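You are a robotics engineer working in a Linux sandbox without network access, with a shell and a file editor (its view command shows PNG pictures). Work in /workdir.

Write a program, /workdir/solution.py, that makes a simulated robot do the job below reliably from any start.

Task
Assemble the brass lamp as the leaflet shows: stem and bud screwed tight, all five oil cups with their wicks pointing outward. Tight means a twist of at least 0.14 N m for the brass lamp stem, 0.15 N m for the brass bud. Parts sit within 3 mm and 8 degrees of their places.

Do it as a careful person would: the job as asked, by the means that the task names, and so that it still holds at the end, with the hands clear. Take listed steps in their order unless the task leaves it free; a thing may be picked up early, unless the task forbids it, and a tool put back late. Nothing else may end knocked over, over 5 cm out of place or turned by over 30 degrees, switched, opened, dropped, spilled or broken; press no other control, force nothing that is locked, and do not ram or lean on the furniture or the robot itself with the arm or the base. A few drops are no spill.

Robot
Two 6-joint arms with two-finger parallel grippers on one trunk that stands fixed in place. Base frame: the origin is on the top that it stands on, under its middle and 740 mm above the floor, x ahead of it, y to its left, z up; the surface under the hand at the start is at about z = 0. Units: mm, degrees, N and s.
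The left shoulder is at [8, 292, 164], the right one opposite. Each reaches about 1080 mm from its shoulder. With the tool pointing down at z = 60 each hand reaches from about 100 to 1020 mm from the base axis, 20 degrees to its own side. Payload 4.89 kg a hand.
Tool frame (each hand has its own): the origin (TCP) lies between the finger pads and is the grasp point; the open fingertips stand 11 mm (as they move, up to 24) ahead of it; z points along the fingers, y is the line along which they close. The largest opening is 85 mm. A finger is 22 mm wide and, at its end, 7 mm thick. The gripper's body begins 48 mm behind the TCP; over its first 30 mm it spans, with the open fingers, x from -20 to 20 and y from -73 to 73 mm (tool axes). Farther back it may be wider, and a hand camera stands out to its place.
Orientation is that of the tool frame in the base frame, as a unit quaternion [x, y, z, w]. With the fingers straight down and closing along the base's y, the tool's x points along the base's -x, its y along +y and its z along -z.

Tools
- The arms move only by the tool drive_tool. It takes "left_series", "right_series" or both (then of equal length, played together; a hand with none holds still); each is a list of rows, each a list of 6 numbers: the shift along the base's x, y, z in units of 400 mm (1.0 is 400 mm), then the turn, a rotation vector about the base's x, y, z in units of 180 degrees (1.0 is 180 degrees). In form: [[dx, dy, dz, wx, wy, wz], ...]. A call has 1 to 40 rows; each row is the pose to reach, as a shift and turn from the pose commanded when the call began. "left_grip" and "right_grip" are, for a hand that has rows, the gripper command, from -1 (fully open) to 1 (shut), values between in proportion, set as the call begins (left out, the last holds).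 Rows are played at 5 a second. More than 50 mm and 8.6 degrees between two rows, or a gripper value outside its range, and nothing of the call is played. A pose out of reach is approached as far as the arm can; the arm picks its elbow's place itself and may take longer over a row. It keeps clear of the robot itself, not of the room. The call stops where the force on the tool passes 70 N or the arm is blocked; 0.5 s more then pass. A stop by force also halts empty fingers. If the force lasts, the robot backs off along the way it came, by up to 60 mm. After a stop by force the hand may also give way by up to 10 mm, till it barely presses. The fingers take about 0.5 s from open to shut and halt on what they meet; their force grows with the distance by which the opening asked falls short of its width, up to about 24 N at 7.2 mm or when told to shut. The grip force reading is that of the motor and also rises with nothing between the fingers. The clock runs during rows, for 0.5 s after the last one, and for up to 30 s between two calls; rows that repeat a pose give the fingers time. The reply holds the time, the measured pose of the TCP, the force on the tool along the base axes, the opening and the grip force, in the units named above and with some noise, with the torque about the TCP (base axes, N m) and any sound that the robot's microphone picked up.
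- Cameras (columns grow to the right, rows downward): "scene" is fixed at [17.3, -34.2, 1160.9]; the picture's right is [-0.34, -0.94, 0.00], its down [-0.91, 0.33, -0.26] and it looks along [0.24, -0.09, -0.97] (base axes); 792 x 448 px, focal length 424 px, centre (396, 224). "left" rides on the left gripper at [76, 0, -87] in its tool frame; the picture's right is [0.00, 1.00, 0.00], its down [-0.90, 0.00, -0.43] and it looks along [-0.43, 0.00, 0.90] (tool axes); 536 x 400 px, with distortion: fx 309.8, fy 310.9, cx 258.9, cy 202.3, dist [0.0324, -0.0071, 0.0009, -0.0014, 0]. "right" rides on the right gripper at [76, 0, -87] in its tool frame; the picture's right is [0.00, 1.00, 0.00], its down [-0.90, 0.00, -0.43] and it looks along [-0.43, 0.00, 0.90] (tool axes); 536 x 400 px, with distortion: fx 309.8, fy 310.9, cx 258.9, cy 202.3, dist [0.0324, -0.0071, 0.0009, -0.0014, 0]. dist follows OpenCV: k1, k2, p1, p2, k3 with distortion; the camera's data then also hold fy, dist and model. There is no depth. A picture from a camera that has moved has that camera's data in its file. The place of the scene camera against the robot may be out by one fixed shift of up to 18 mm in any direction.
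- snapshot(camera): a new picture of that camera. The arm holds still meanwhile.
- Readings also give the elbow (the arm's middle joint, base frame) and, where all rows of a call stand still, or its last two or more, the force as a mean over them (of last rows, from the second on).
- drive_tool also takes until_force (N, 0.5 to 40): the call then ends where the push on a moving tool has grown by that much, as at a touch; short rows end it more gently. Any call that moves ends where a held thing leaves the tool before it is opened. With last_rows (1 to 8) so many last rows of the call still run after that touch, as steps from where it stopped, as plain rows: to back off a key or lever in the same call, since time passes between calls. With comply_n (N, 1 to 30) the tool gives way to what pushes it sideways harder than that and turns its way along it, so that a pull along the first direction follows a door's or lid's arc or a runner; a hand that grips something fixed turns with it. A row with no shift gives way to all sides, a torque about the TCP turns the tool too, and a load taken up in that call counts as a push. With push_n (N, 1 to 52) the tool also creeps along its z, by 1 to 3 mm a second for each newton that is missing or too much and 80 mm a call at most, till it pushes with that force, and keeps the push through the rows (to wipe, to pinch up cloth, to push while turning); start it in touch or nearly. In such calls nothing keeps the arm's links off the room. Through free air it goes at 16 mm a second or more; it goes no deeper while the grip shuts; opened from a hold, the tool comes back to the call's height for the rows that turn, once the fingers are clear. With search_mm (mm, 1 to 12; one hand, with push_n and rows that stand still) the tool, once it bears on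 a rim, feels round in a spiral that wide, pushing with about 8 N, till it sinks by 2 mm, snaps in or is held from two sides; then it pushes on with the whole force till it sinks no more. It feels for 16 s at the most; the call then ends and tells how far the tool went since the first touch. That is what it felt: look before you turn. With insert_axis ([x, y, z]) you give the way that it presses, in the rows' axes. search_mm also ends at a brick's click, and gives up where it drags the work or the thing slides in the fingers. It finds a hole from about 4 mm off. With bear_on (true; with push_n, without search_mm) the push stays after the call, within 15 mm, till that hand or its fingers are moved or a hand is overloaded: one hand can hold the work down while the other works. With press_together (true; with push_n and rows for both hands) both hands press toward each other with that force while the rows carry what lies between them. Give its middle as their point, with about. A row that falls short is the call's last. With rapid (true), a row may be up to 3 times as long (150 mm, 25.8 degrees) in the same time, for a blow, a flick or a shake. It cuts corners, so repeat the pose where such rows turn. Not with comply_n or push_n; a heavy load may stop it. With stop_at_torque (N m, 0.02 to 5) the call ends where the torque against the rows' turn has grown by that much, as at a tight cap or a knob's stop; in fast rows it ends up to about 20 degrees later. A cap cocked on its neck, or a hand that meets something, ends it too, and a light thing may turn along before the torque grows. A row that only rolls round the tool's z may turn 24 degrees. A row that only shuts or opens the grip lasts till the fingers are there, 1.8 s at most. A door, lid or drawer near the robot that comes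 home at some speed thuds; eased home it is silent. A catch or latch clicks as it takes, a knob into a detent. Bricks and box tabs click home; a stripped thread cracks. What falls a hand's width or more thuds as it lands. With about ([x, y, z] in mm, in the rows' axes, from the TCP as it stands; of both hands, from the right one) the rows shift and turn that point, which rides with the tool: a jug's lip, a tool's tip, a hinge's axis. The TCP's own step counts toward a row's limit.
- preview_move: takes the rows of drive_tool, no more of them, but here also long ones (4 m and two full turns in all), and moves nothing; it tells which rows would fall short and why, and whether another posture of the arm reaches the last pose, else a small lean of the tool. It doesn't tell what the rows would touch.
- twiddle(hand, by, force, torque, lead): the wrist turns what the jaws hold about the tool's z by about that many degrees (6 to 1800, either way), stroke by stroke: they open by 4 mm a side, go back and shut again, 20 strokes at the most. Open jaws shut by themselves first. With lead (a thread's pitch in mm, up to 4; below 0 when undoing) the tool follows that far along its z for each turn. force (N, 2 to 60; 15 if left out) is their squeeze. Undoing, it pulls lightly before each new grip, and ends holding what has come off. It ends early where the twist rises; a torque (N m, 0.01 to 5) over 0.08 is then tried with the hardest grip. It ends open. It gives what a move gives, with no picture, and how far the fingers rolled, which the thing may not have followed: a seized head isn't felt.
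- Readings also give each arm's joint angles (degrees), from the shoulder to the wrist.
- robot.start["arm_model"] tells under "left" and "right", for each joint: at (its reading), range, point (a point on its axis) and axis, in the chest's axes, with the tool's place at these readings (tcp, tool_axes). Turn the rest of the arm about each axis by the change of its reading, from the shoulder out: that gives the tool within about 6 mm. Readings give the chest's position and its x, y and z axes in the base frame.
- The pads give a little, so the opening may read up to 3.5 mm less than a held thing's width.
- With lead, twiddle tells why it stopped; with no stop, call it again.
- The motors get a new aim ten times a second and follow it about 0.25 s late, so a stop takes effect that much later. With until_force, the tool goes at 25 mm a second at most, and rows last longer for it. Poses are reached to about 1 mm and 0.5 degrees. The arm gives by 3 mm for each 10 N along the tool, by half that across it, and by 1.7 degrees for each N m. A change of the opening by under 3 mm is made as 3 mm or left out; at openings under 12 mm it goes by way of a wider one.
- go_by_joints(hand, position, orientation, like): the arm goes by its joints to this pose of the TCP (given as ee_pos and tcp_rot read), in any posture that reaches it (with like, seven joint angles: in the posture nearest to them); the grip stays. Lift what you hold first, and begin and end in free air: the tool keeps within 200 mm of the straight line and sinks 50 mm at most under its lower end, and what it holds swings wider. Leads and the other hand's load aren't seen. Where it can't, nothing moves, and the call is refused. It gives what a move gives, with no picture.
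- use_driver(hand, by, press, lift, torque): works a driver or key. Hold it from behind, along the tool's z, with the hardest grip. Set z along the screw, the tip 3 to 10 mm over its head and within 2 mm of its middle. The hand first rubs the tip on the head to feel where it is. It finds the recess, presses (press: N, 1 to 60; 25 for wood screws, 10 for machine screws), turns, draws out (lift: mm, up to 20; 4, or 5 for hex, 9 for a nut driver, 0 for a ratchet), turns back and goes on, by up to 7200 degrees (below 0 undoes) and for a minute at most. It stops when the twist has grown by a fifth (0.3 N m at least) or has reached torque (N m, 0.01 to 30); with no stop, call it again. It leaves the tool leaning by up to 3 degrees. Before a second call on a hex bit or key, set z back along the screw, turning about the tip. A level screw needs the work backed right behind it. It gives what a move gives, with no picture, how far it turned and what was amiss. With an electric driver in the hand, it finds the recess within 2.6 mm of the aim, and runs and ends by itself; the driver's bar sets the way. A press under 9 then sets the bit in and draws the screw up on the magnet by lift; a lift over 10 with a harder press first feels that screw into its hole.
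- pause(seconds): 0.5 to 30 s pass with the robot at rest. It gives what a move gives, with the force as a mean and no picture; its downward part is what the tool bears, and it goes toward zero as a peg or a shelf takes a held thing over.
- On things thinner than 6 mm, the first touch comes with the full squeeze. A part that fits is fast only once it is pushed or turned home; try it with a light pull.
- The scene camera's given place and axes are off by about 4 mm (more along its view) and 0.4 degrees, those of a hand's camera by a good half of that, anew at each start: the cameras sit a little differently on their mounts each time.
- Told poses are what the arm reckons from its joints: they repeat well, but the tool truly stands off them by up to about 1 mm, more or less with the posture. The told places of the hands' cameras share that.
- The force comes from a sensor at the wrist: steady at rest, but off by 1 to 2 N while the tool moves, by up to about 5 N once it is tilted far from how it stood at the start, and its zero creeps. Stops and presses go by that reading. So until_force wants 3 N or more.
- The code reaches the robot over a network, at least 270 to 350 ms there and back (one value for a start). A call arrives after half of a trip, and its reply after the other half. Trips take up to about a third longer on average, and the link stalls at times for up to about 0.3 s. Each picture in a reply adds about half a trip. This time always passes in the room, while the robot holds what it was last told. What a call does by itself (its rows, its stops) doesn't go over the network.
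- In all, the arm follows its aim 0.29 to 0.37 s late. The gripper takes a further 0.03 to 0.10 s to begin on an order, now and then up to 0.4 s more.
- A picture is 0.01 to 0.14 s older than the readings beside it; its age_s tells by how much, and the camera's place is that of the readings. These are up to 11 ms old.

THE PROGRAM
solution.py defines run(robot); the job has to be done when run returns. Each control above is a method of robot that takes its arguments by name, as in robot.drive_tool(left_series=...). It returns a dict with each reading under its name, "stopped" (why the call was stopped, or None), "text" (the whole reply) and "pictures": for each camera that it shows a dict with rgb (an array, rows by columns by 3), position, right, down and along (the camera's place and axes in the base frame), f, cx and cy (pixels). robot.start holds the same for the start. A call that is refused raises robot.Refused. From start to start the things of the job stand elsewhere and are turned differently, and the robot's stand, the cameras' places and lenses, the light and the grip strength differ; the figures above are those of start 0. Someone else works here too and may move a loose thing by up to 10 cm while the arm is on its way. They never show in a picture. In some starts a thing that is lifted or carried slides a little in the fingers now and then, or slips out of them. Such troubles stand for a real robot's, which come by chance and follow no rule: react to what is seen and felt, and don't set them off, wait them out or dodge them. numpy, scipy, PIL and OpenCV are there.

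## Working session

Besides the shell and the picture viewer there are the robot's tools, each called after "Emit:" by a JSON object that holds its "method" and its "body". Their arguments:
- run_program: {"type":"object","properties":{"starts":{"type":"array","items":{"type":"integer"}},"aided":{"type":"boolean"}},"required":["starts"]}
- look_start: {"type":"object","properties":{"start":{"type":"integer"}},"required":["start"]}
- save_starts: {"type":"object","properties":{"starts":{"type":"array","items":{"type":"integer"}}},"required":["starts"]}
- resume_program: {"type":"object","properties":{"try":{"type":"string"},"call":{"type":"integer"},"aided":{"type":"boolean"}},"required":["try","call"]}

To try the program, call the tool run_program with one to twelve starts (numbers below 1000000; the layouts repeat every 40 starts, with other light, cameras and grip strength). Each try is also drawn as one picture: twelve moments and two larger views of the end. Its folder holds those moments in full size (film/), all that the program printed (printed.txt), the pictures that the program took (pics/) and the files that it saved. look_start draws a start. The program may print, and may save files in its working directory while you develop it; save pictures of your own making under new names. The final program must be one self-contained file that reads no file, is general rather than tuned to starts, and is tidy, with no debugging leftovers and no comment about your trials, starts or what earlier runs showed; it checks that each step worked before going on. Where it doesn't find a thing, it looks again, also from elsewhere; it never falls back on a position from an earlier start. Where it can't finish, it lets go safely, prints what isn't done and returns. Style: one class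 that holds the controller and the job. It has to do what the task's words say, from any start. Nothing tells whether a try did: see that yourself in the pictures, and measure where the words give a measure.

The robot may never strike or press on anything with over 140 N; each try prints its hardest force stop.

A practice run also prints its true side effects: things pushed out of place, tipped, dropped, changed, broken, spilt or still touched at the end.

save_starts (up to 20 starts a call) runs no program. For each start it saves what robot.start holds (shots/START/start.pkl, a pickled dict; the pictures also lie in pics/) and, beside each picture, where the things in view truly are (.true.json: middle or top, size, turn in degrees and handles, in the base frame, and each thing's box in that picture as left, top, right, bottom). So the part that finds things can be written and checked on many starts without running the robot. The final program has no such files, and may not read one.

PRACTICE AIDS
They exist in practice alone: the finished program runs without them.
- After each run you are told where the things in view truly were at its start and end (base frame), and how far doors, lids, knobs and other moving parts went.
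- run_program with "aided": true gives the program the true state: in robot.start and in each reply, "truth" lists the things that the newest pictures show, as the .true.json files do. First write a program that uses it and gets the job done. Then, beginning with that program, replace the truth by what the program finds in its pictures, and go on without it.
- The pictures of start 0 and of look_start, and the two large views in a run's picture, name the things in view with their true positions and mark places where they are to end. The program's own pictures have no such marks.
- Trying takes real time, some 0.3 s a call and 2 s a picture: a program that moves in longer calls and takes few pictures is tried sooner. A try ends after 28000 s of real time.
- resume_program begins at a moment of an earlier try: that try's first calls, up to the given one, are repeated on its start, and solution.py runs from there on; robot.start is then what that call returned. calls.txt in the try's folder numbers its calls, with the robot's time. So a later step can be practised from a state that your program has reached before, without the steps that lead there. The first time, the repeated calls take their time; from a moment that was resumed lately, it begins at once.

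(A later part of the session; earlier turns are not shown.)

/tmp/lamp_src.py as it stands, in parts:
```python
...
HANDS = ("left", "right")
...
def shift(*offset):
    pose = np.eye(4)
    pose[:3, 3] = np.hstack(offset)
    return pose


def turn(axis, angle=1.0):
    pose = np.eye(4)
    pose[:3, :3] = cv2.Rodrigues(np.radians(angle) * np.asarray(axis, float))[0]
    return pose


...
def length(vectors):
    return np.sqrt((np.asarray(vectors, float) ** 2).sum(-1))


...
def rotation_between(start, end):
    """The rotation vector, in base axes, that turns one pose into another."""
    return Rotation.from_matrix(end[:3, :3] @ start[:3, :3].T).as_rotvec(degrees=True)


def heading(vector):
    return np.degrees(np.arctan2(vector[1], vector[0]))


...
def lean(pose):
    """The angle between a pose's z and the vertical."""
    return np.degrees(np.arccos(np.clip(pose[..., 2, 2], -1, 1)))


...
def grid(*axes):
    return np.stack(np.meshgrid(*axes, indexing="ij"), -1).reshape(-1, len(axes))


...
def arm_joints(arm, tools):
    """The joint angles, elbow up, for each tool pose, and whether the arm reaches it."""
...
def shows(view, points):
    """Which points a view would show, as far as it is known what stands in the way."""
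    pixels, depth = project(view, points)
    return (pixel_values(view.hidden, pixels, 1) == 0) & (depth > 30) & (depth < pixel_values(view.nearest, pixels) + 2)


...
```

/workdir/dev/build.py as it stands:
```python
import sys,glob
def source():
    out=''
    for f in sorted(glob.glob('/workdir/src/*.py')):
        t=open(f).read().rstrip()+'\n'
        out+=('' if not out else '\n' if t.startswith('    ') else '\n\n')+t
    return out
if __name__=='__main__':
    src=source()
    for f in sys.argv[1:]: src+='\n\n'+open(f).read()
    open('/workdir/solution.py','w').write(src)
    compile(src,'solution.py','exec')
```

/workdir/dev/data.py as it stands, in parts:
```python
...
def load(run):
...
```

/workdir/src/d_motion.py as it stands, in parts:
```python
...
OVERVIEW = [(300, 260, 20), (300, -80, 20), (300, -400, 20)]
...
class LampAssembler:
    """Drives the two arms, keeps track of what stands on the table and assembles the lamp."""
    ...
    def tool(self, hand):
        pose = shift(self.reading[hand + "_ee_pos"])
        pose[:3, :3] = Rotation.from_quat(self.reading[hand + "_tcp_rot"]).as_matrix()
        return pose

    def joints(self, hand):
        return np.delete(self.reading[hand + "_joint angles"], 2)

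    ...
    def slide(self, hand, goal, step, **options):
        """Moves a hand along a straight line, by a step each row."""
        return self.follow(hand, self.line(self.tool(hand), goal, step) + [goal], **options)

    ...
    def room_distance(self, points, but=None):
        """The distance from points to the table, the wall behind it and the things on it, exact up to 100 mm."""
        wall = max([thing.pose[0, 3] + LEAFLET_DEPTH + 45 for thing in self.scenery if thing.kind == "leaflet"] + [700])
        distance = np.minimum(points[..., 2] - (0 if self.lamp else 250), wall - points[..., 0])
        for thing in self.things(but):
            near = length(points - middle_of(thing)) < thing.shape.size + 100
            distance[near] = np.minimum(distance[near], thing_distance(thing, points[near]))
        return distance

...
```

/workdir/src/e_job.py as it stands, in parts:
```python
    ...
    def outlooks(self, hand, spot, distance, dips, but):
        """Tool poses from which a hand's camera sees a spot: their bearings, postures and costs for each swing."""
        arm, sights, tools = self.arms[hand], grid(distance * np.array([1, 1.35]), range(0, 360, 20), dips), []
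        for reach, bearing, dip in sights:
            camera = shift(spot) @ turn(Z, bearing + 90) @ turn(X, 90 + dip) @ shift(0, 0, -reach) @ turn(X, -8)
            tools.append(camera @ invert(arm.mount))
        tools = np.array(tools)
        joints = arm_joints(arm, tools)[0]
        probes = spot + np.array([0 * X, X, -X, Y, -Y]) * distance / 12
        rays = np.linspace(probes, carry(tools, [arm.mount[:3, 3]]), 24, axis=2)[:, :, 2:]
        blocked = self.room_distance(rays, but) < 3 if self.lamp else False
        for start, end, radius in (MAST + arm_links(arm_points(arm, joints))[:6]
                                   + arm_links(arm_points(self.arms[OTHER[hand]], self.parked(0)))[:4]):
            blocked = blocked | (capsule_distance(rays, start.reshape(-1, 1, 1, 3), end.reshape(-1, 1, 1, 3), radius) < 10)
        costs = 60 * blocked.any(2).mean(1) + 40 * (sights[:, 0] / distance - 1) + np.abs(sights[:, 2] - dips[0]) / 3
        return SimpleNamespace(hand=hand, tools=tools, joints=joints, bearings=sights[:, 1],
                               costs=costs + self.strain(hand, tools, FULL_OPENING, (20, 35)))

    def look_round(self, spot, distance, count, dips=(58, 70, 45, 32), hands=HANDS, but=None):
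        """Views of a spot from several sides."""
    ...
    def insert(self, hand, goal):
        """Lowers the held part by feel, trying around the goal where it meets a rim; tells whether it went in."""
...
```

```bash
cd /workdir && python3 - <<'EOF'
p='/workdir/src/d_motion.py'; s=open(p).read()
s=s.replace("np.minimum(points[..., 2] - (0 if self.lamp else 250), wall - points[..., 0])","np.minimum(points[..., 2], wall - points[..., 0])")
open(p,'w').write(s)
p='/workdir/src/e_job.py'; s=open(p).read()
s=s.replace("self.room_distance(rays, but) < 3 if self.lamp else False","self.room_distance(rays, but) < 3")
open(p,'w').write(s)
EOF
cat > dev/fake.py <<'EOF'
# kinematic stand-in with no pictures: checks the looks of the survey and their coverage
exec(open('/workdir/dev/plantest.py').read().split("if __name__")[0])
class Fake:
    def __init__(s, n):
        s.start=pickle.load(open(f'/workdir/shots/{n}/start.pkl','rb')); s.r={k:v for k,v in s.start.items() if k!='pictures'}; s.c=LampAssembler(s); s.rows=0
    def drive_tool(s, **k):
        for h in HANDS:
            if h+'_series' in k:
                T=s.c.tool(h); rows=np.array(k[h+'_series']); assert len(rows)<=40; s.rows+=len(rows)+4
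                P=[shift(T[:3,3]+r[:3]*400)@turn(r[3:],180)@shift(-T[:3,3])@T for r in rows]
                for a,b in zip([T]+P,P): assert length((a-b)[:3,3])<=50 and length(rotation_between(a,b))<=8.6
                j=arm_joints(s.c.arms[h],P[-1])[0][0]
                s.r=dict(s.r,stopped=None); s.r[h+'_ee_pos']=P[-1][:3,3]; s.r[h+'_tcp_rot']=Rotation.from_matrix(P[-1][:3,:3]).as_quat(); s.r[h+'_joint angles']=np.insert(j,2,0)
        return s.r
    def snapshot(s, camera):
        C=s.c.tool(camera)@s.c.arms[camera].mount
        print(camera,s.c.tool(camera)[:3,3],'bearing %.0f dip %.0f'%(heading(C[:3,2]),lean(C)-90),s.c.joints(camera),s.rows/5)
        return dict(pictures={camera:dict(s.start['pictures'][camera],position=C[:3,3],right=C[:3,0],down=C[:3,1],along=C[:3,2])})
if __name__=='__main__':
    f=Fake(int(sys.argv[1])); c=f.c
    for hand in HANDS: c.slide(hand, shift(0, 0, max(400 - c.tool(hand)[2, 3], 0)) @ c.tool(hand), 45)
    V=[view for spot in OVERVIEW for view in c.look_round(spot, 500, 2, (72,60))]
    ys=np.arange(640,-641,-20); xs=np.arange(700,-101,-40)
    cnt=sum(shows(v,grid(xs,ys,[20])).astype(int) for v in V).reshape(len(xs),-1)
    for x,row in zip(xs,cnt): print('%4d'%x,''.join(' 1'[n] if n<2 else str(n) for n in row))
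EOF
python3 dev/fake.py 9
```

```text
left [262.49 192.95 410.44] bearing 60 dip 64 [ 22.59 -28.27 101.39  73.22  90.52  82.53] 10.4
left [227.45 285.3  410.44] bearing -20 dip 64 [ -0.07 -42.34 106.1   64.24  89.78 -20.13] 13.8
left [312.32  -4.16 410.44] bearing -100 dip 64 [ 43.26  -1.82  82.56  81.    89.54 -56.81] 17.2
left [227.45 -54.7  410.44] bearing -20 dip 64 [55.26 -0.45 81.27 81.27 90.27 35.19] 20.6
left [ 220.94 -265.14  385.93] bearing -60 dip 52 [66.26 20.98 63.21 96.65 91.32  6.05] 22.8
right [ 286.43 -477.    409.15] bearing 80 dip 64 [ -49.68  -39.02  105.34   65.99   89.57 -129.62] 30.4
 700 2222221111     1123333322232211122223333333544444444444211111  11
 660 22222222111    11233333332333333433333333333444444444442222  1111
 620 2222222221111  11233333333333433444433333333334444444333212222111
 580 22222222221111221333333334433445444444233333334444433332222222222
 540 22222222222222222333333334445555554433444443334443333222222222222
 500 22222222222222222333333334445555555434444444444433332222222222233
 460 22222222222222222333333344445555554444444444444433322223333333332
 420 22222222222222222333333344455555544334444555555554333333334444443
 380 22222222222222222333333344455555554444555555555444444444444444442
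 340 22222222222222222333333444555555444444445555544444444444444444322
 300 22222222222222222333333444555554444444444555444444444444444443322
 260 11122222222222222333333444555544444444444444444444444444444333322
 220  1111122222222222233334445555444444444443223334444444444433333222
 180      122222222222222223445554444444444322222333344444444333333222
 140   111111111111222222233334433444444332222222233323333222333332222
 100 1111111         111112334433222222322222222222332        13332221
  60 1               11111111122222211211111122221211         1111 11 
  20                11111111 111121     11111111  1           111     
 -20                   1111     111     111111111           11111     
 -60                     1               111222221          11111     
-100                                     1222222221                   
```

```bash
cd /workdir && python3 dev/build.py dev/trace.py
```

```text
(no output)
```

Emit:
{"method": "run_program", "body": {"starts": [9,28,22,3], "aided": true}}

```text
start 9: the program ran to its end; ended at 884 s after 337 calls; force stops 0; side effects: none; picture: runs/019_start9/film.png
truly, at the start (base frame, mm): brass lamp foot middle [293.0, -15.0, 24.0], turned -82.0 degrees; five-armed brass bracket middle [369.0, 220.0, 33.0], turned -86.0 degrees; brass oil cup middle [262.0, -164.0, 9.0], turned -155.0 degrees; brass oil cup middle [127.0, -107.0, 15.0], turned -173.0 degrees; brass oil cup middle [324.0, -293.0, 24.0], turned -87.0 degrees; brass oil cup middle [454.0, 38.0, 15.0], turned -16.0 degrees; brass oil cup middle [443.0, -117.0, 15.0], turned 59.0 degrees; brass lamp stem middle [250.0, 142.0, 80.0], turned -86.0 degrees; brass bud middle [243.0, 252.0, 42.0], turned -86.0 degrees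; brass lamp leaflet middle [604.0, 7.0, 133.0], turned -90.0 degrees; stem board middle [330.0, 218.0, 16.0], turned -86.0 degrees; oil cup board middle [330.0, -313.0, 10.0], turned -87.0 degrees
truly, at the end (base frame, mm): brass lamp foot middle [293.0, -16.0, 24.0], turned -92.0 degrees; five-armed brass bracket middle [287.0, -16.0, 134.0], turned -90.0 degrees; brass oil cup middle [262.0, -164.0, 9.0], turned -155.0 degrees; brass oil cup middle [127.0, -107.0, 15.0], turned -173.0 degrees; brass oil cup middle [324.0, -293.0, 24.0], turned -87.0 degrees; brass oil cup middle [454.0, 38.0, 15.0], turned -16.0 degrees; brass oil cup middle [449.0, -139.0, 9.0], turned 30.0 degrees; brass lamp stem middle [293.0, -16.0, 96.0], turned -97.0 degrees; brass bud middle [459.0, -97.0, 13.0], turned -81.0 degrees
Not done; still to go on the lamp: bud, cup, cup, cup, cup, cup
cpu 165 s, 435 MB, 106 looks

start 28: the program ran to its end; ended at 693 s after 226 calls; force stops 0; side effects: none; picture: runs/019_start28/film.png
truly, at the start (base frame, mm): brass lamp foot middle [324.0, -155.0, 24.0], turned -111.0 degrees; five-armed brass bracket middle [364.0, 160.0, 33.0], turned -90.0 degrees; brass oil cup middle [32.0, -189.0, 15.0], turned 156.0 degrees; brass oil cup middle [161.0, -518.0, 9.0], turned -79.0 degrees; brass oil cup middle [326.0, -395.0, 24.0], turned -90.0 degrees; brass oil cup middle [554.0, -423.0, 15.0], turned 15.0 degrees; brass oil cup middle [307.0, -560.0, 14.0], turned 131.0 degrees; brass lamp stem middle [240.0, 91.0, 80.0], turned -90.0 degrees; brass bud middle [240.0, 201.0, 42.0], turned -90.0 degrees; brass lamp leaflet middle [598.0, -136.0, 133.0], turned -89.0 degrees; stem board middle [325.0,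 160.0, 16.0], turned -90.0 degrees; oil cup board middle [330.0, -415.0, 10.0], turned -90.0 degrees
truly, at the end (base frame, mm): brass lamp foot middle [322.0, -157.0, 24.0], turned -113.0 degrees; five-armed brass bracket middle [364.0, 160.0, 33.0], turned -90.0 degrees; brass oil cup middle [32.0, -189.0, 15.0], turned 156.0 degrees; brass oil cup middle [326.0, -395.0, 24.0], turned -90.0 degrees; brass oil cup middle [554.0, -423.0, 15.0], turned 15.0 degrees; brass oil cup middle [307.0, -560.0, 14.0], turned 131.0 degrees; brass lamp stem middle [322.0, -157.0, 96.0], turned -123.0 degrees
Not done; still to go on the lamp: bracket, bud, cup, cup, cup, cup, cup
cpu 94 s, 430 MB, 56 looks

start 22: the program ran to its end; ended at 1680 s after 570 calls; force stops 0; side effects: none; picture: runs/019_start22/film.png
truly, at the start (base frame, mm): brass lamp foot middle [268.0, -150.0, 24.0], turned -110.0 degrees; five-armed brass bracket middle [341.0, 200.0, 33.0], turned -82.0 degrees; brass oil cup middle [439.0, -228.0, 15.0], turned 42.0 degrees; brass oil cup middle [181.0, -472.0, 14.0], turned 137.0 degrees; brass oil cup middle [328.0, -394.0, 24.0], turned -89.0 degrees; brass oil cup middle [51.0, -240.0, 15.0], turned -61.0 degrees; brass oil cup middle [491.0, -441.0, 15.0], turned -69.0 degrees; brass lamp stem middle [228.0, 113.0, 80.0], turned -82.0 degrees; brass bud middle [212.0, 222.0, 42.0], turned -82.0 degrees; brass lamp leaflet middle [598.0, -114.0, 133.0], turned -89.0 degrees; oil cup board middle [333.0, -414.0, 10.0], turned -89.0 degrees; stem board middle [302.0, 194.0, 16.0], turned -82.0 degrees
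truly, at the end (base frame, mm): brass lamp foot middle [265.0, -152.0, 24.0], turned -118.0 degrees; five-armed brass bracket middle [258.0, -151.0, 134.0], turned -92.0 degrees; brass oil cup middle [322.0, -196.0, 145.0], turned 51.0 degrees; brass oil cup middle [180.0, -465.0, 14.0], turned 127.0 degrees; brass oil cup middle [192.0, -149.0, 145.0], turned -92.0 degrees; brass oil cup middle [239.0, -219.0, 145.0], turned -20.0 degrees; brass oil cup middle [245.0, -82.0, 145.0], turned -164.0 degrees; brass lamp stem middle [265.0, -152.0, 96.0], turned -118.0 degrees; brass bud middle [265.0, -152.0, 169.0], turned -135.0 degrees
Not done; still to go on the lamp: cup
cpu 183 s, 493 MB, 146 looks

start 3: the program ran to its end; ended at 1836 s after 737 calls; force stops 0; side effects: none; picture: runs/019_start3/film.png
truly, at the start (base frame, mm): brass lamp foot middle [283.0, -47.0, 24.0], turned -82.0 degrees; five-armed brass bracket middle [352.0, 222.0, 33.0], turned -99.0 degrees; brass oil cup middle [96.0, -185.0, 15.0], turned 38.0 degrees; brass oil cup middle [168.0, -257.0, 15.0], turned -179.0 degrees; brass oil cup middle [325.0, -295.0, 24.0], turned -90.0 degrees; brass oil cup middle [601.0, -343.0, 15.0], turned 135.0 degrees; brass oil cup middle [421.0, -149.0, 15.0], turned -58.0 degrees; brass lamp stem middle [218.0, 172.0, 80.0], turned -99.0 degrees; brass bud middle [235.0, 281.0, 42.0], turned -99.0 degrees; brass lamp leaflet middle [587.0, -40.0, 133.0], turned -90.0 degrees; oil cup board middle [330.0, -315.0, 10.0], turned -90.0 degrees; stem board middle [313.0, 228.0, 16.0], turned -99.0 degrees
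truly, at the end (base frame, mm): brass lamp foot middle [281.0, -49.0, 24.0], turned -86.0 degrees; five-armed brass bracket middle [280.0, -44.0, 134.0], turned -164.0 degrees; brass oil cup middle [339.0, -94.0, 145.0], turned 53.0 degrees; brass oil cup middle [260.0, 20.0, 145.0], turned -163.0 degrees; brass oil cup middle [256.0, -118.0, 145.0], turned -20.0 degrees; brass oil cup middle [341.0, -9.0, 145.0], turned 125.0 degrees; brass oil cup middle [209.0, -48.0, 145.0], turned -92.0 degrees; brass lamp stem middle [281.0, -49.0, 96.0], turned -131.0 degrees; brass bud middle [281.0, -49.0, 169.0], turned -160.0 degrees
The lamp is assembled.
cpu 224 s, 510 MB, 154 looks
```

```bash
cd /workdir; cut -c1-175 runs/019_start28/trace.txt | head -150
```

```text
   4    0 > survey (72,60)
  14    1  look #0 left pose[284.9 182.2 410.9] tilt 1
  18    1  look #1 left pose[221.8 261.  410.2] tilt 1
  23    1  look #2 left pose[289.1  -2.  410.5] tilt 1
  27    1  look #3 left pose[376.4 -56.3 410.4] tilt 0
  31    1  look #4 left pose[ 275.  -243.6  385.9] tilt 13
  39    1  look #5 right pose[ 286.7 -475.6  409.7] tilt 1
  39    3  fit = board[ 328.5 -415.9   -0.1] lean 0.1 yaw 0.1 q 0.62 e 357
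  39    3  fit = board[325.  159.3  -0. ] lean 0.0 yaw -0.2 q 0.64 e 344
  39    4  fit = leaflet[ 502.8 -140.2    0.1] lean 0.0 yaw 1.1 q 0.44 e 142
  39    5  find_lamp () = lamp1[ 322.  -156.1   -0. ] lean 0.0 yaw 2.8 q 0.41 e 382 <err [-2.  -1.1 -0. ]>
  39    5  > take_stock [6]
  39   10   recognise () = stem[363.6 172.1   0. ] lean 17.9 yaw -5.0 q 0.12 e -17 <err [123.6  81.1 -20. ]>
  39   14   recognise () = bracket[369.1 160.1  24.9] lean 4.5 yaw 37.9 q 0.24 e 91 <err [-1.3  0.1  4.9] 2>
  39   15   recognise () = bud[379.7 157.8  32.4] lean 27.3 yaw 1.0 q 0.24 e 14 <err [139.7 -43.2  12.4]>
  39   19   recognise () = cup[367.3 140.   39.3] lean 104.2 yaw -98.0 q 0.13 e -5 <err [337.1 333.1  39.3] -164>
  39   21   recognise () = stem[ 508.7 -393.3   79. ] lean 135.6 yaw 120.1 q 0.15 e -4 <err [ 268.7 -484.3   59. ]>
  39   23   recognise () = bracket[ 543.3 -389.7   62.8] lean 132.0 yaw 99.4 q 0.04 e -84 <err [ 172.9 -549.7   42.8] -9>
  39   23   recognise () = bud[ 562.9 -423.    18.3] lean 46.8 yaw 17.7 q 0.31 e 28 <err [ 322.9 -624.    -1.7]>
  39   25   recognise () = cup[ 550.2 -419.2   -0. ] lean 0.0 yaw -76.8 q 0.34 e 85 <err [-2.7 -0.6 -0. ] -2>
  39   26   recognise () = stem[ 317.8 -359.8   95.9] lean 145.7 yaw 53.3 q 0.14 e -7 <err [  77.8 -450.8   75.9]>
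  39   28   recognise () = bracket[ 330.  -394.    70.6] lean 122.1 yaw 5.2 q 0.02 e -106 <err [ -40.4 -554.    50.6] -31>
  39   29   recognise () = bud[ 335.9 -408.8   23.2] lean 48.7 yaw 0.9 q 0.30 e 23 <err [  95.9 -609.8    3.2]>
  39   30   recognise () = cup[ 328.7 -397.1    6.2] lean 2.3 yaw -178.4 q 0.37 e 101 <err [-1.8 -2.1 -2.8] 2>
  39   31   recognise () = stem[  65.2 -157.6   92.6] lean 143.6 yaw -70.5 q 0.29 e 42 <err [-174.8 -248.6   72.6]>
  39   33   recognise () = bracket[  31.4 -211.2  100.9] lean 102.1 yaw 54.6 q 0.02 e -74 <err [-339.  -371.2   80.9] 19>
  39   33   recognise () = bud[  30.8 -204.2   23.8] lean 44.8 yaw -11.8 q 0.37 e 37 <err [-209.2 -405.2    3.8]>
  39   34   recognise () = cup[  23.9 -198.8   -9.7] lean 2.5 yaw 68.0 q 0.35 e 84 <err [-6.3 -5.7 -9.7] 2>
  39   36   recognise () = stem[ 164.8 -463.4   61.1] lean 124.1 yaw -6.6 q 0.12 e -17 <err [ -75.2 -554.4   41.1]>
  39   37   recognise () = bracket[ 124.9 -503.1   56.3] lean 133.1 yaw -39.8 q 0.01 e -77 <err [-245.5 -663.1   36.3] -4>
  39   38   recognise () = bud[ 158.2 -531.8   16.7] lean 55.7 yaw -3.8 q 0.34 e 31 <err [ -81.8 -732.8   -3.3]>
  39   39   recognise () = cup[ 171.8 -519.2   -0.3] lean 46.5 yaw -157.7 q 0.30 e 53 <truth [161.0, -518.0, 9.0] tilt 47>
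  39   41   recognise () = stem[ 315.8 -499.5   77.6] lean 131.3 yaw -33.2 q 0.08 e -33 <err [  75.8 -590.5   57.6]>
  39   43   recognise () = bracket[ 312.8 -581.1   71.1] lean 105.5 yaw 117.6 q 0.02 e -71 <err [ -57.6 -741.1   51.1] 10>
  39   43   recognise () = bud[ 287.  -574.6    3.3] lean 62.3 yaw -9.3 q 0.20 e 7 <err [  47.  -775.6  -16.7]>
  39   45   recognise () = cup[ 302.9 -552.3   -0.6] lean 46.5 yaw 20.4 q 0.40 e 66 <truth [307.0, -560.0, 14.0] tilt 47>
  39   46   recognise () = stem[241.6  89.9  23. ] lean 0.1 yaw -1.4 q 0.40 e 126 <err [ 1.6 -1.1  3. ]>
  39   48   recognise () = bracket[233.9  76.9  70.6] lean 99.6 yaw -48.4 q 0.05 e -64 <err [-136.5  -83.1   50.6] -12>
  39   49   recognise () = bud[234.3  88.8  27. ] lean 17.7 yaw -4.0 q 0.29 e 23 <err [  -5.7 -112.2    7. ]>
  39   51   recognise () = bracket[256.5 202.5  74.3] lean 96.3 yaw -45.0 q 0.03 e -86 <err [-113.9   42.5   54.3] -9>
  39   52   recognise () = bud[241.8 199.   23.1] lean 1.5 yaw -0.8 q 0.49 e 59 <err [ 1.8 -2.   3.1]>
  39   52  take_stock = None
  39   52 survey = True
  39   52 > calibrate left
  79   52  look #6 left pose[ 323.7 -158.9  157.7] tilt 3
  83   53  look #7 left pose[ 325.  -156.7  156.4] tilt 2
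  88   53  look #8 left pose[ 323.3 -155.2  157.3] tilt 2
  92   53  look #9 left pose[ 321.1 -155.9  157.4] tilt 3
  92   54  track () = lamp1[ 323.6 -156.4   -0. ] lean 0.1 yaw 2.8 q 0.42 e 401 <err [-0.4 -1.4 -0. ]>
  92   55  fit = lamp1[ 325.2 -156.1    0. ] lean 0.0 yaw 0.0 q 0.50 e 510 <err [ 1.2 -1.1  0. ]> mount [ 1.9 -1.3 -0.2] [0.4 1.6 0.7]
  92   55 calibrate = True
  92   55 > calibrate right
 103   55  look #10 right pose[ 324.5 -155.   156.5] tilt 2
 108   55  look #11 right pose[ 326.  -155.1  156.8] tilt 3
 112   55  look #12 right pose[ 324.7 -157.8  156.6] tilt 2
 125   55  look #13 right pose[ 323.7 -154.9  156.8] tilt 2
 125   56  track () = lamp1[ 323.9 -155.8   -0.2] lean 0.1 yaw 0.0 q 0.42 e 394 <err [-0.1 -0.8 -0.2]>
 125   57  fit = lamp1[ 323.3 -155.5   -0. ] lean 0.1 yaw -0.0 q 0.42 e 394 <err [-0.7 -0.5 -0. ]> mount [-0.2  1.9 -2.8] [ 0.4 -1.2 -0.6]
 125   57 calibrate = True
 125   57 > mount stem
 125   57  > find stem
 125   57   > examine stem[241.6  89.9  23. ] lean 0.1 yaw -1.4 <err [ 1.6 -1.1  3. ]>
 130   57    look #14 right pose[250.7  87.6 188. ] tilt 14
 134   57    look #15 right pose[239.8  79.5 188.6] tilt 14
 134   59    recognise () = stem[239.1  90.4  19.3] lean 0.2 yaw 0.9 q 0.44 e 154 <err [-0.9 -0.6 -0.7]>
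 134   59   examine = stem[239.1  90.4  19.3] lean 0.2 yaw 0.9 <err [-0.9 -0.6 -0.7]>
 134   59  find = stem[239.1  90.4  19.3] lean 0.2 yaw 0.9 <err [-0.9 -0.6 -0.7]>
 134   59  misfit () = socket 0 aside 259.8 above -16.7 turned 0.2
 134   59  > bring stem[239.1  90.4  19.3] lean 0.2 yaw 0.9 <err [-0.9 -0.6 -0.7]>
 134   59   plan () = plan(right sw0 cost 2 pitch -15 w30 op48 lamp_seats)
 134   59   > pick stem[239.1  90.4  19.3] lean 0.2 yaw 0.9 <err [-0.9 -0.6 -0.7]>, plan(right sw0 cost 2 pitch -15 w30 op48 lamp_seats)
 134   59    > reach_for stem[239.1  90.4  19.3] lean 0.2 yaw 0.9 <err [-0.9 -0.6 -0.7]>, plan(right sw0 cost 2 pitch -15 w30 op48 lamp_seats), (2,2,2,1,1,1)
 138   59     look #16 right pose[225.9  68.9 181.7] tilt 15
 138   59     fit = stem[238.8  90.1  19.3] lean 0.4 yaw 0.8 q 0.44 e 158 <err [-1.2 -0.9 -0.7]>
 146   59    reach_for = True
 148   59    set_jaws (right, 0) = None | [237.7, 89.1, 91.2] F [1.6, -2.2, 0.4] op 30.0 
 152   59   pick = True
 152   59   look #17 right pose[233.1  80.9 148. ] tilt 15
 152   59   track () = stem[16.5 -0.3 69.8] lean 165.2 yaw -119.9 q 0.50 e 151
 152   59   > put_on_lamp plan(right sw0 cost 2 pitch -15 w30 op48 lamp_seats)
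 152   59    choose_seat () = pose[ 323.3 -155.5   36. ] tilt 180
 158   60    look #18 right pose[ 321.8 -156.2  136.8] tilt 15
 158   60    track () = stem[16.4 -0.3 70. ] lean 165.2 yaw -119.9 q 0.45 e 103
 158   60    track () = lamp1[ 323.3 -155.4    0. ] lean 0.1 yaw -0.0 q 0.40 e 289 <err [-0.7 -0.4  0. ]>
 158   60    sight_seat () = pose[ 321.6 -156.7  107.9] tilt 15
 162   60    look #19 right pose[ 321.4 -156.   131.1] tilt 15
 162   61    track () = stem[16.4 -0.3 70.1] lean 165.1 yaw -119.8 q 0.46 e 104
 162   61    track () = lamp1[ 323.3 -155.7    0.1] lean 0.1 yaw -0.1 q 0.43 e 316 <err [-0.7 -0.7  0.1]>
 162   61    sight_seat () = pose[ 321.6 -157.   107.9] tilt 15
 162   61    > insert right, pose[ 321.6 -157.   107.9] tilt 15
 168   61     play (right, [14]) = False | [321.6, -156.8, 112.8] F [0.0, 0.3, -3.4] op 30.0 es on the row's line, as far along as the tool got
 168   61    insert = True
 170   61    set_jaws (right, 48) = None | [321.7, -156.8, 112.8] F [0.0, -0.3, 0.8] op 48.4 
 173   61   put_on_lamp = True
 173   61  bring = None
 173   61  > find stem
 173   61   > examine stem[ 323.1 -155.2   40.9] lean 0.3 yaw -29.9 <err [ -0.9  -0.2 -18.1]>
 174   61    look #20 right pose[ 315.9 -162.4  205.9] tilt 14
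 178   62    look #21 right pose[ 327.7 -164.3  206.7] tilt 14
 178   62    track () = lamp1[ 323.1 -155.9   -0.1] lean 0.1 yaw -0.1 q 0.39 e 253 <err [-0.9  0.1 -0.1]>
 178   64    recognise () = stem[ 323.2 -155.8   41.1] lean 0.1 yaw 1.2 q 0.35 e 86 <err [-0.8  0.2  0.1]>
 178   64   examine = stem[ 323.2 -155.8   41.1] lean 0.1 yaw 1.2 <err [-0.8  0.2  0.1]>
 178   64  find = stem[ 323.2 -155.8   41.1] lean 0.1 yaw 1.2 <err [-0.8  0.2  0.1]>
 178   64  misfit () = socket 0 aside 0.1 above 5.2 turned 0.1
 178   64  > screw stem[ 323.2 -155.8   41.1] lean 0.1 yaw 1.2 <err [-0.8  0.2  0.1]>
 178   64   plan () = plan(right sw0 cost 7 pitch 0 w30 op48 )
 178   64   > reach_for stem[ 323.1 -155.9   41.1] lean 0.0 yaw 0.0 <err [-0.9  0.1  0.1]>, plan(right sw0 cost 7 pitch 0 w30 op48 ), (0.1,0.1,1,0.7,0.7,1)
 185   64    look #22 right pose[ 322.9 -155.8  207. ] tilt 0
 185   64    fit = stem[ 323.1 -155.8   41.3] lean 0.0 yaw -0.0 q 0.32 e 60 <err [-0.9  0.2  0.3]>
 193   64   reach_for = True
 258   64   twiddle (right, 900, 0.2) = False | [323.2, -155.8, 116.0] F [0.9, -0.1, -0.1] op 45.6  fingers rolled: 900.0
 309   64   twiddle (right, 900, 0.2) = True | [322.3, -156.5, 114.4] F [0.7, -1.3, -0.3] op 45.6 he twist at the wrist rose to the torque asked for fingers rolled: 521.0
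 322   64   twiddle (right, 90, 0.3) = True | [322.1, -156.7, 114.6] F [0.5, -0.7, 0.1] op 45.6 he twist at the wrist rose to the torque asked for fingers rolled: 19.0
 324   64   set_jaws (right, 48) = None | [322.1, -156.7, 114.7] F [0.3, -0.5, -0.1] op 48.8 
 327   64  screw = True
 327   64  > find stem
 327   64   > examine stem[ 323.2 -155.8   41.1] lean 0.1 yaw 1.2 <err [-0.8  0.2  0.1]>
 329   64    look #23 right pose[ 313.5 -155.8  206.5] tilt 15
 333   64    look #24 right pose[ 320.7 -146.   206. ] tilt 14
 333   65    track () = lamp1[ 320.7 -157.    -0.2] lean 0.1 yaw -0.0 q 0.36 e 226 <err [-1.3 -0.  -0.2]>
 333   65    find_lamp () = lamp1[ 320.6 -157.    -0.2] lean 0.0 yaw 1.9 q 0.36 e 218 <err [-1.4 -0.  -0.2]>
 333   66    recognise () = stem[ 320.8 -156.8   36.2] lean 0.1 yaw 1.5 q 0.33 e 74 <err [-1.2  0.2  0.2]>
 333   66   examine = stem[ 320.8 -156.8   36.2] lean 0.1 yaw 1.5 <err [-1.2  0.2  0.2]>
 333   66  find = stem[ 320.8 -156.8   36.2] lean 0.1 yaw 1.5 <err [-1.2  0.2  0.2]>
 333   66  misfit () = socket 0 aside 0.2 above 0.4 turned 0.0
 333   67 mount = True
 333   67 > mount bracket
 333   67  > find bracket
 341   67   look #25 right pose[  -3.3 -239.7  221.2] tilt 22
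 346   67   look #26 right pose[ 119.5 -203.   243.4] tilt 7
 358   67   look #27 left pose[138.7 -75.8 222. ] tilt 22
 358   67   > take_stock [3]
 358   67   take_stock = None
 363   67   look #28 left pose[ 504.3 -221.6  221.6] tilt 22
 367   67   look #29 left pose[ 409.6 -328.8  222. ] tilt 23
 367   67   route (left, pose[409.8 286.  612.6] tilt 0, 85.2) = None
 367   67   travel (left, pose[409.8 286.  612.6] tilt 0) = False | [409.6, -329.2, 222.1] F [0.2, 0.3, -0.6] op 85.2 
 371   68   route (left, pose[409.8 286.  612.6] tilt 0, 85.2) = None
 371   68   travel (left, pose[409.8 286.  612.6] tilt 0) = False | [398.7, -329.0, 280.0] F [0.4, -0.1, -0.6] op 85.2 
 375   68   route (left, pose[409.8 286.  612.6] tilt 0, 85.2) = None
 375   68   travel (left, pose[409.8 286.  612.6] tilt 0) = False | [386.5, -329.0, 337.6] F [0.5, 0.4, -0.6] op 85.2 
 381   68   look #30 left pose[ 415.9 -366.5  222. ] tilt 23
 381   68   > take_stock [3]
 381   68   take_stock = None
 386   68   look #31 left pose[ 222.3 -451.8  222.4] tilt 23
 386   68   route (left, pose[409.8 286.  612.6] tilt 0, 85.2) = None
 386   68   travel (left, pose[409.8 286.  612.6] tilt 0) = False | [220.0, -451.7, 222.6] F [0.2, 1.5, 1.2] op 85.2 
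 390   68   route (left, pose[409.8 286.  612.6] tilt 0, 85.2) = None
 390   68   travel (left, pose[409.8 286.  612.6] tilt 0) = False | [221.9, -440.9, 279.9] F [-0.8, 1.3, 0.7] op 85.2 
 394   68   route (left, pose[409.8 286.  612.6] tilt 0, 85.2) = None
```

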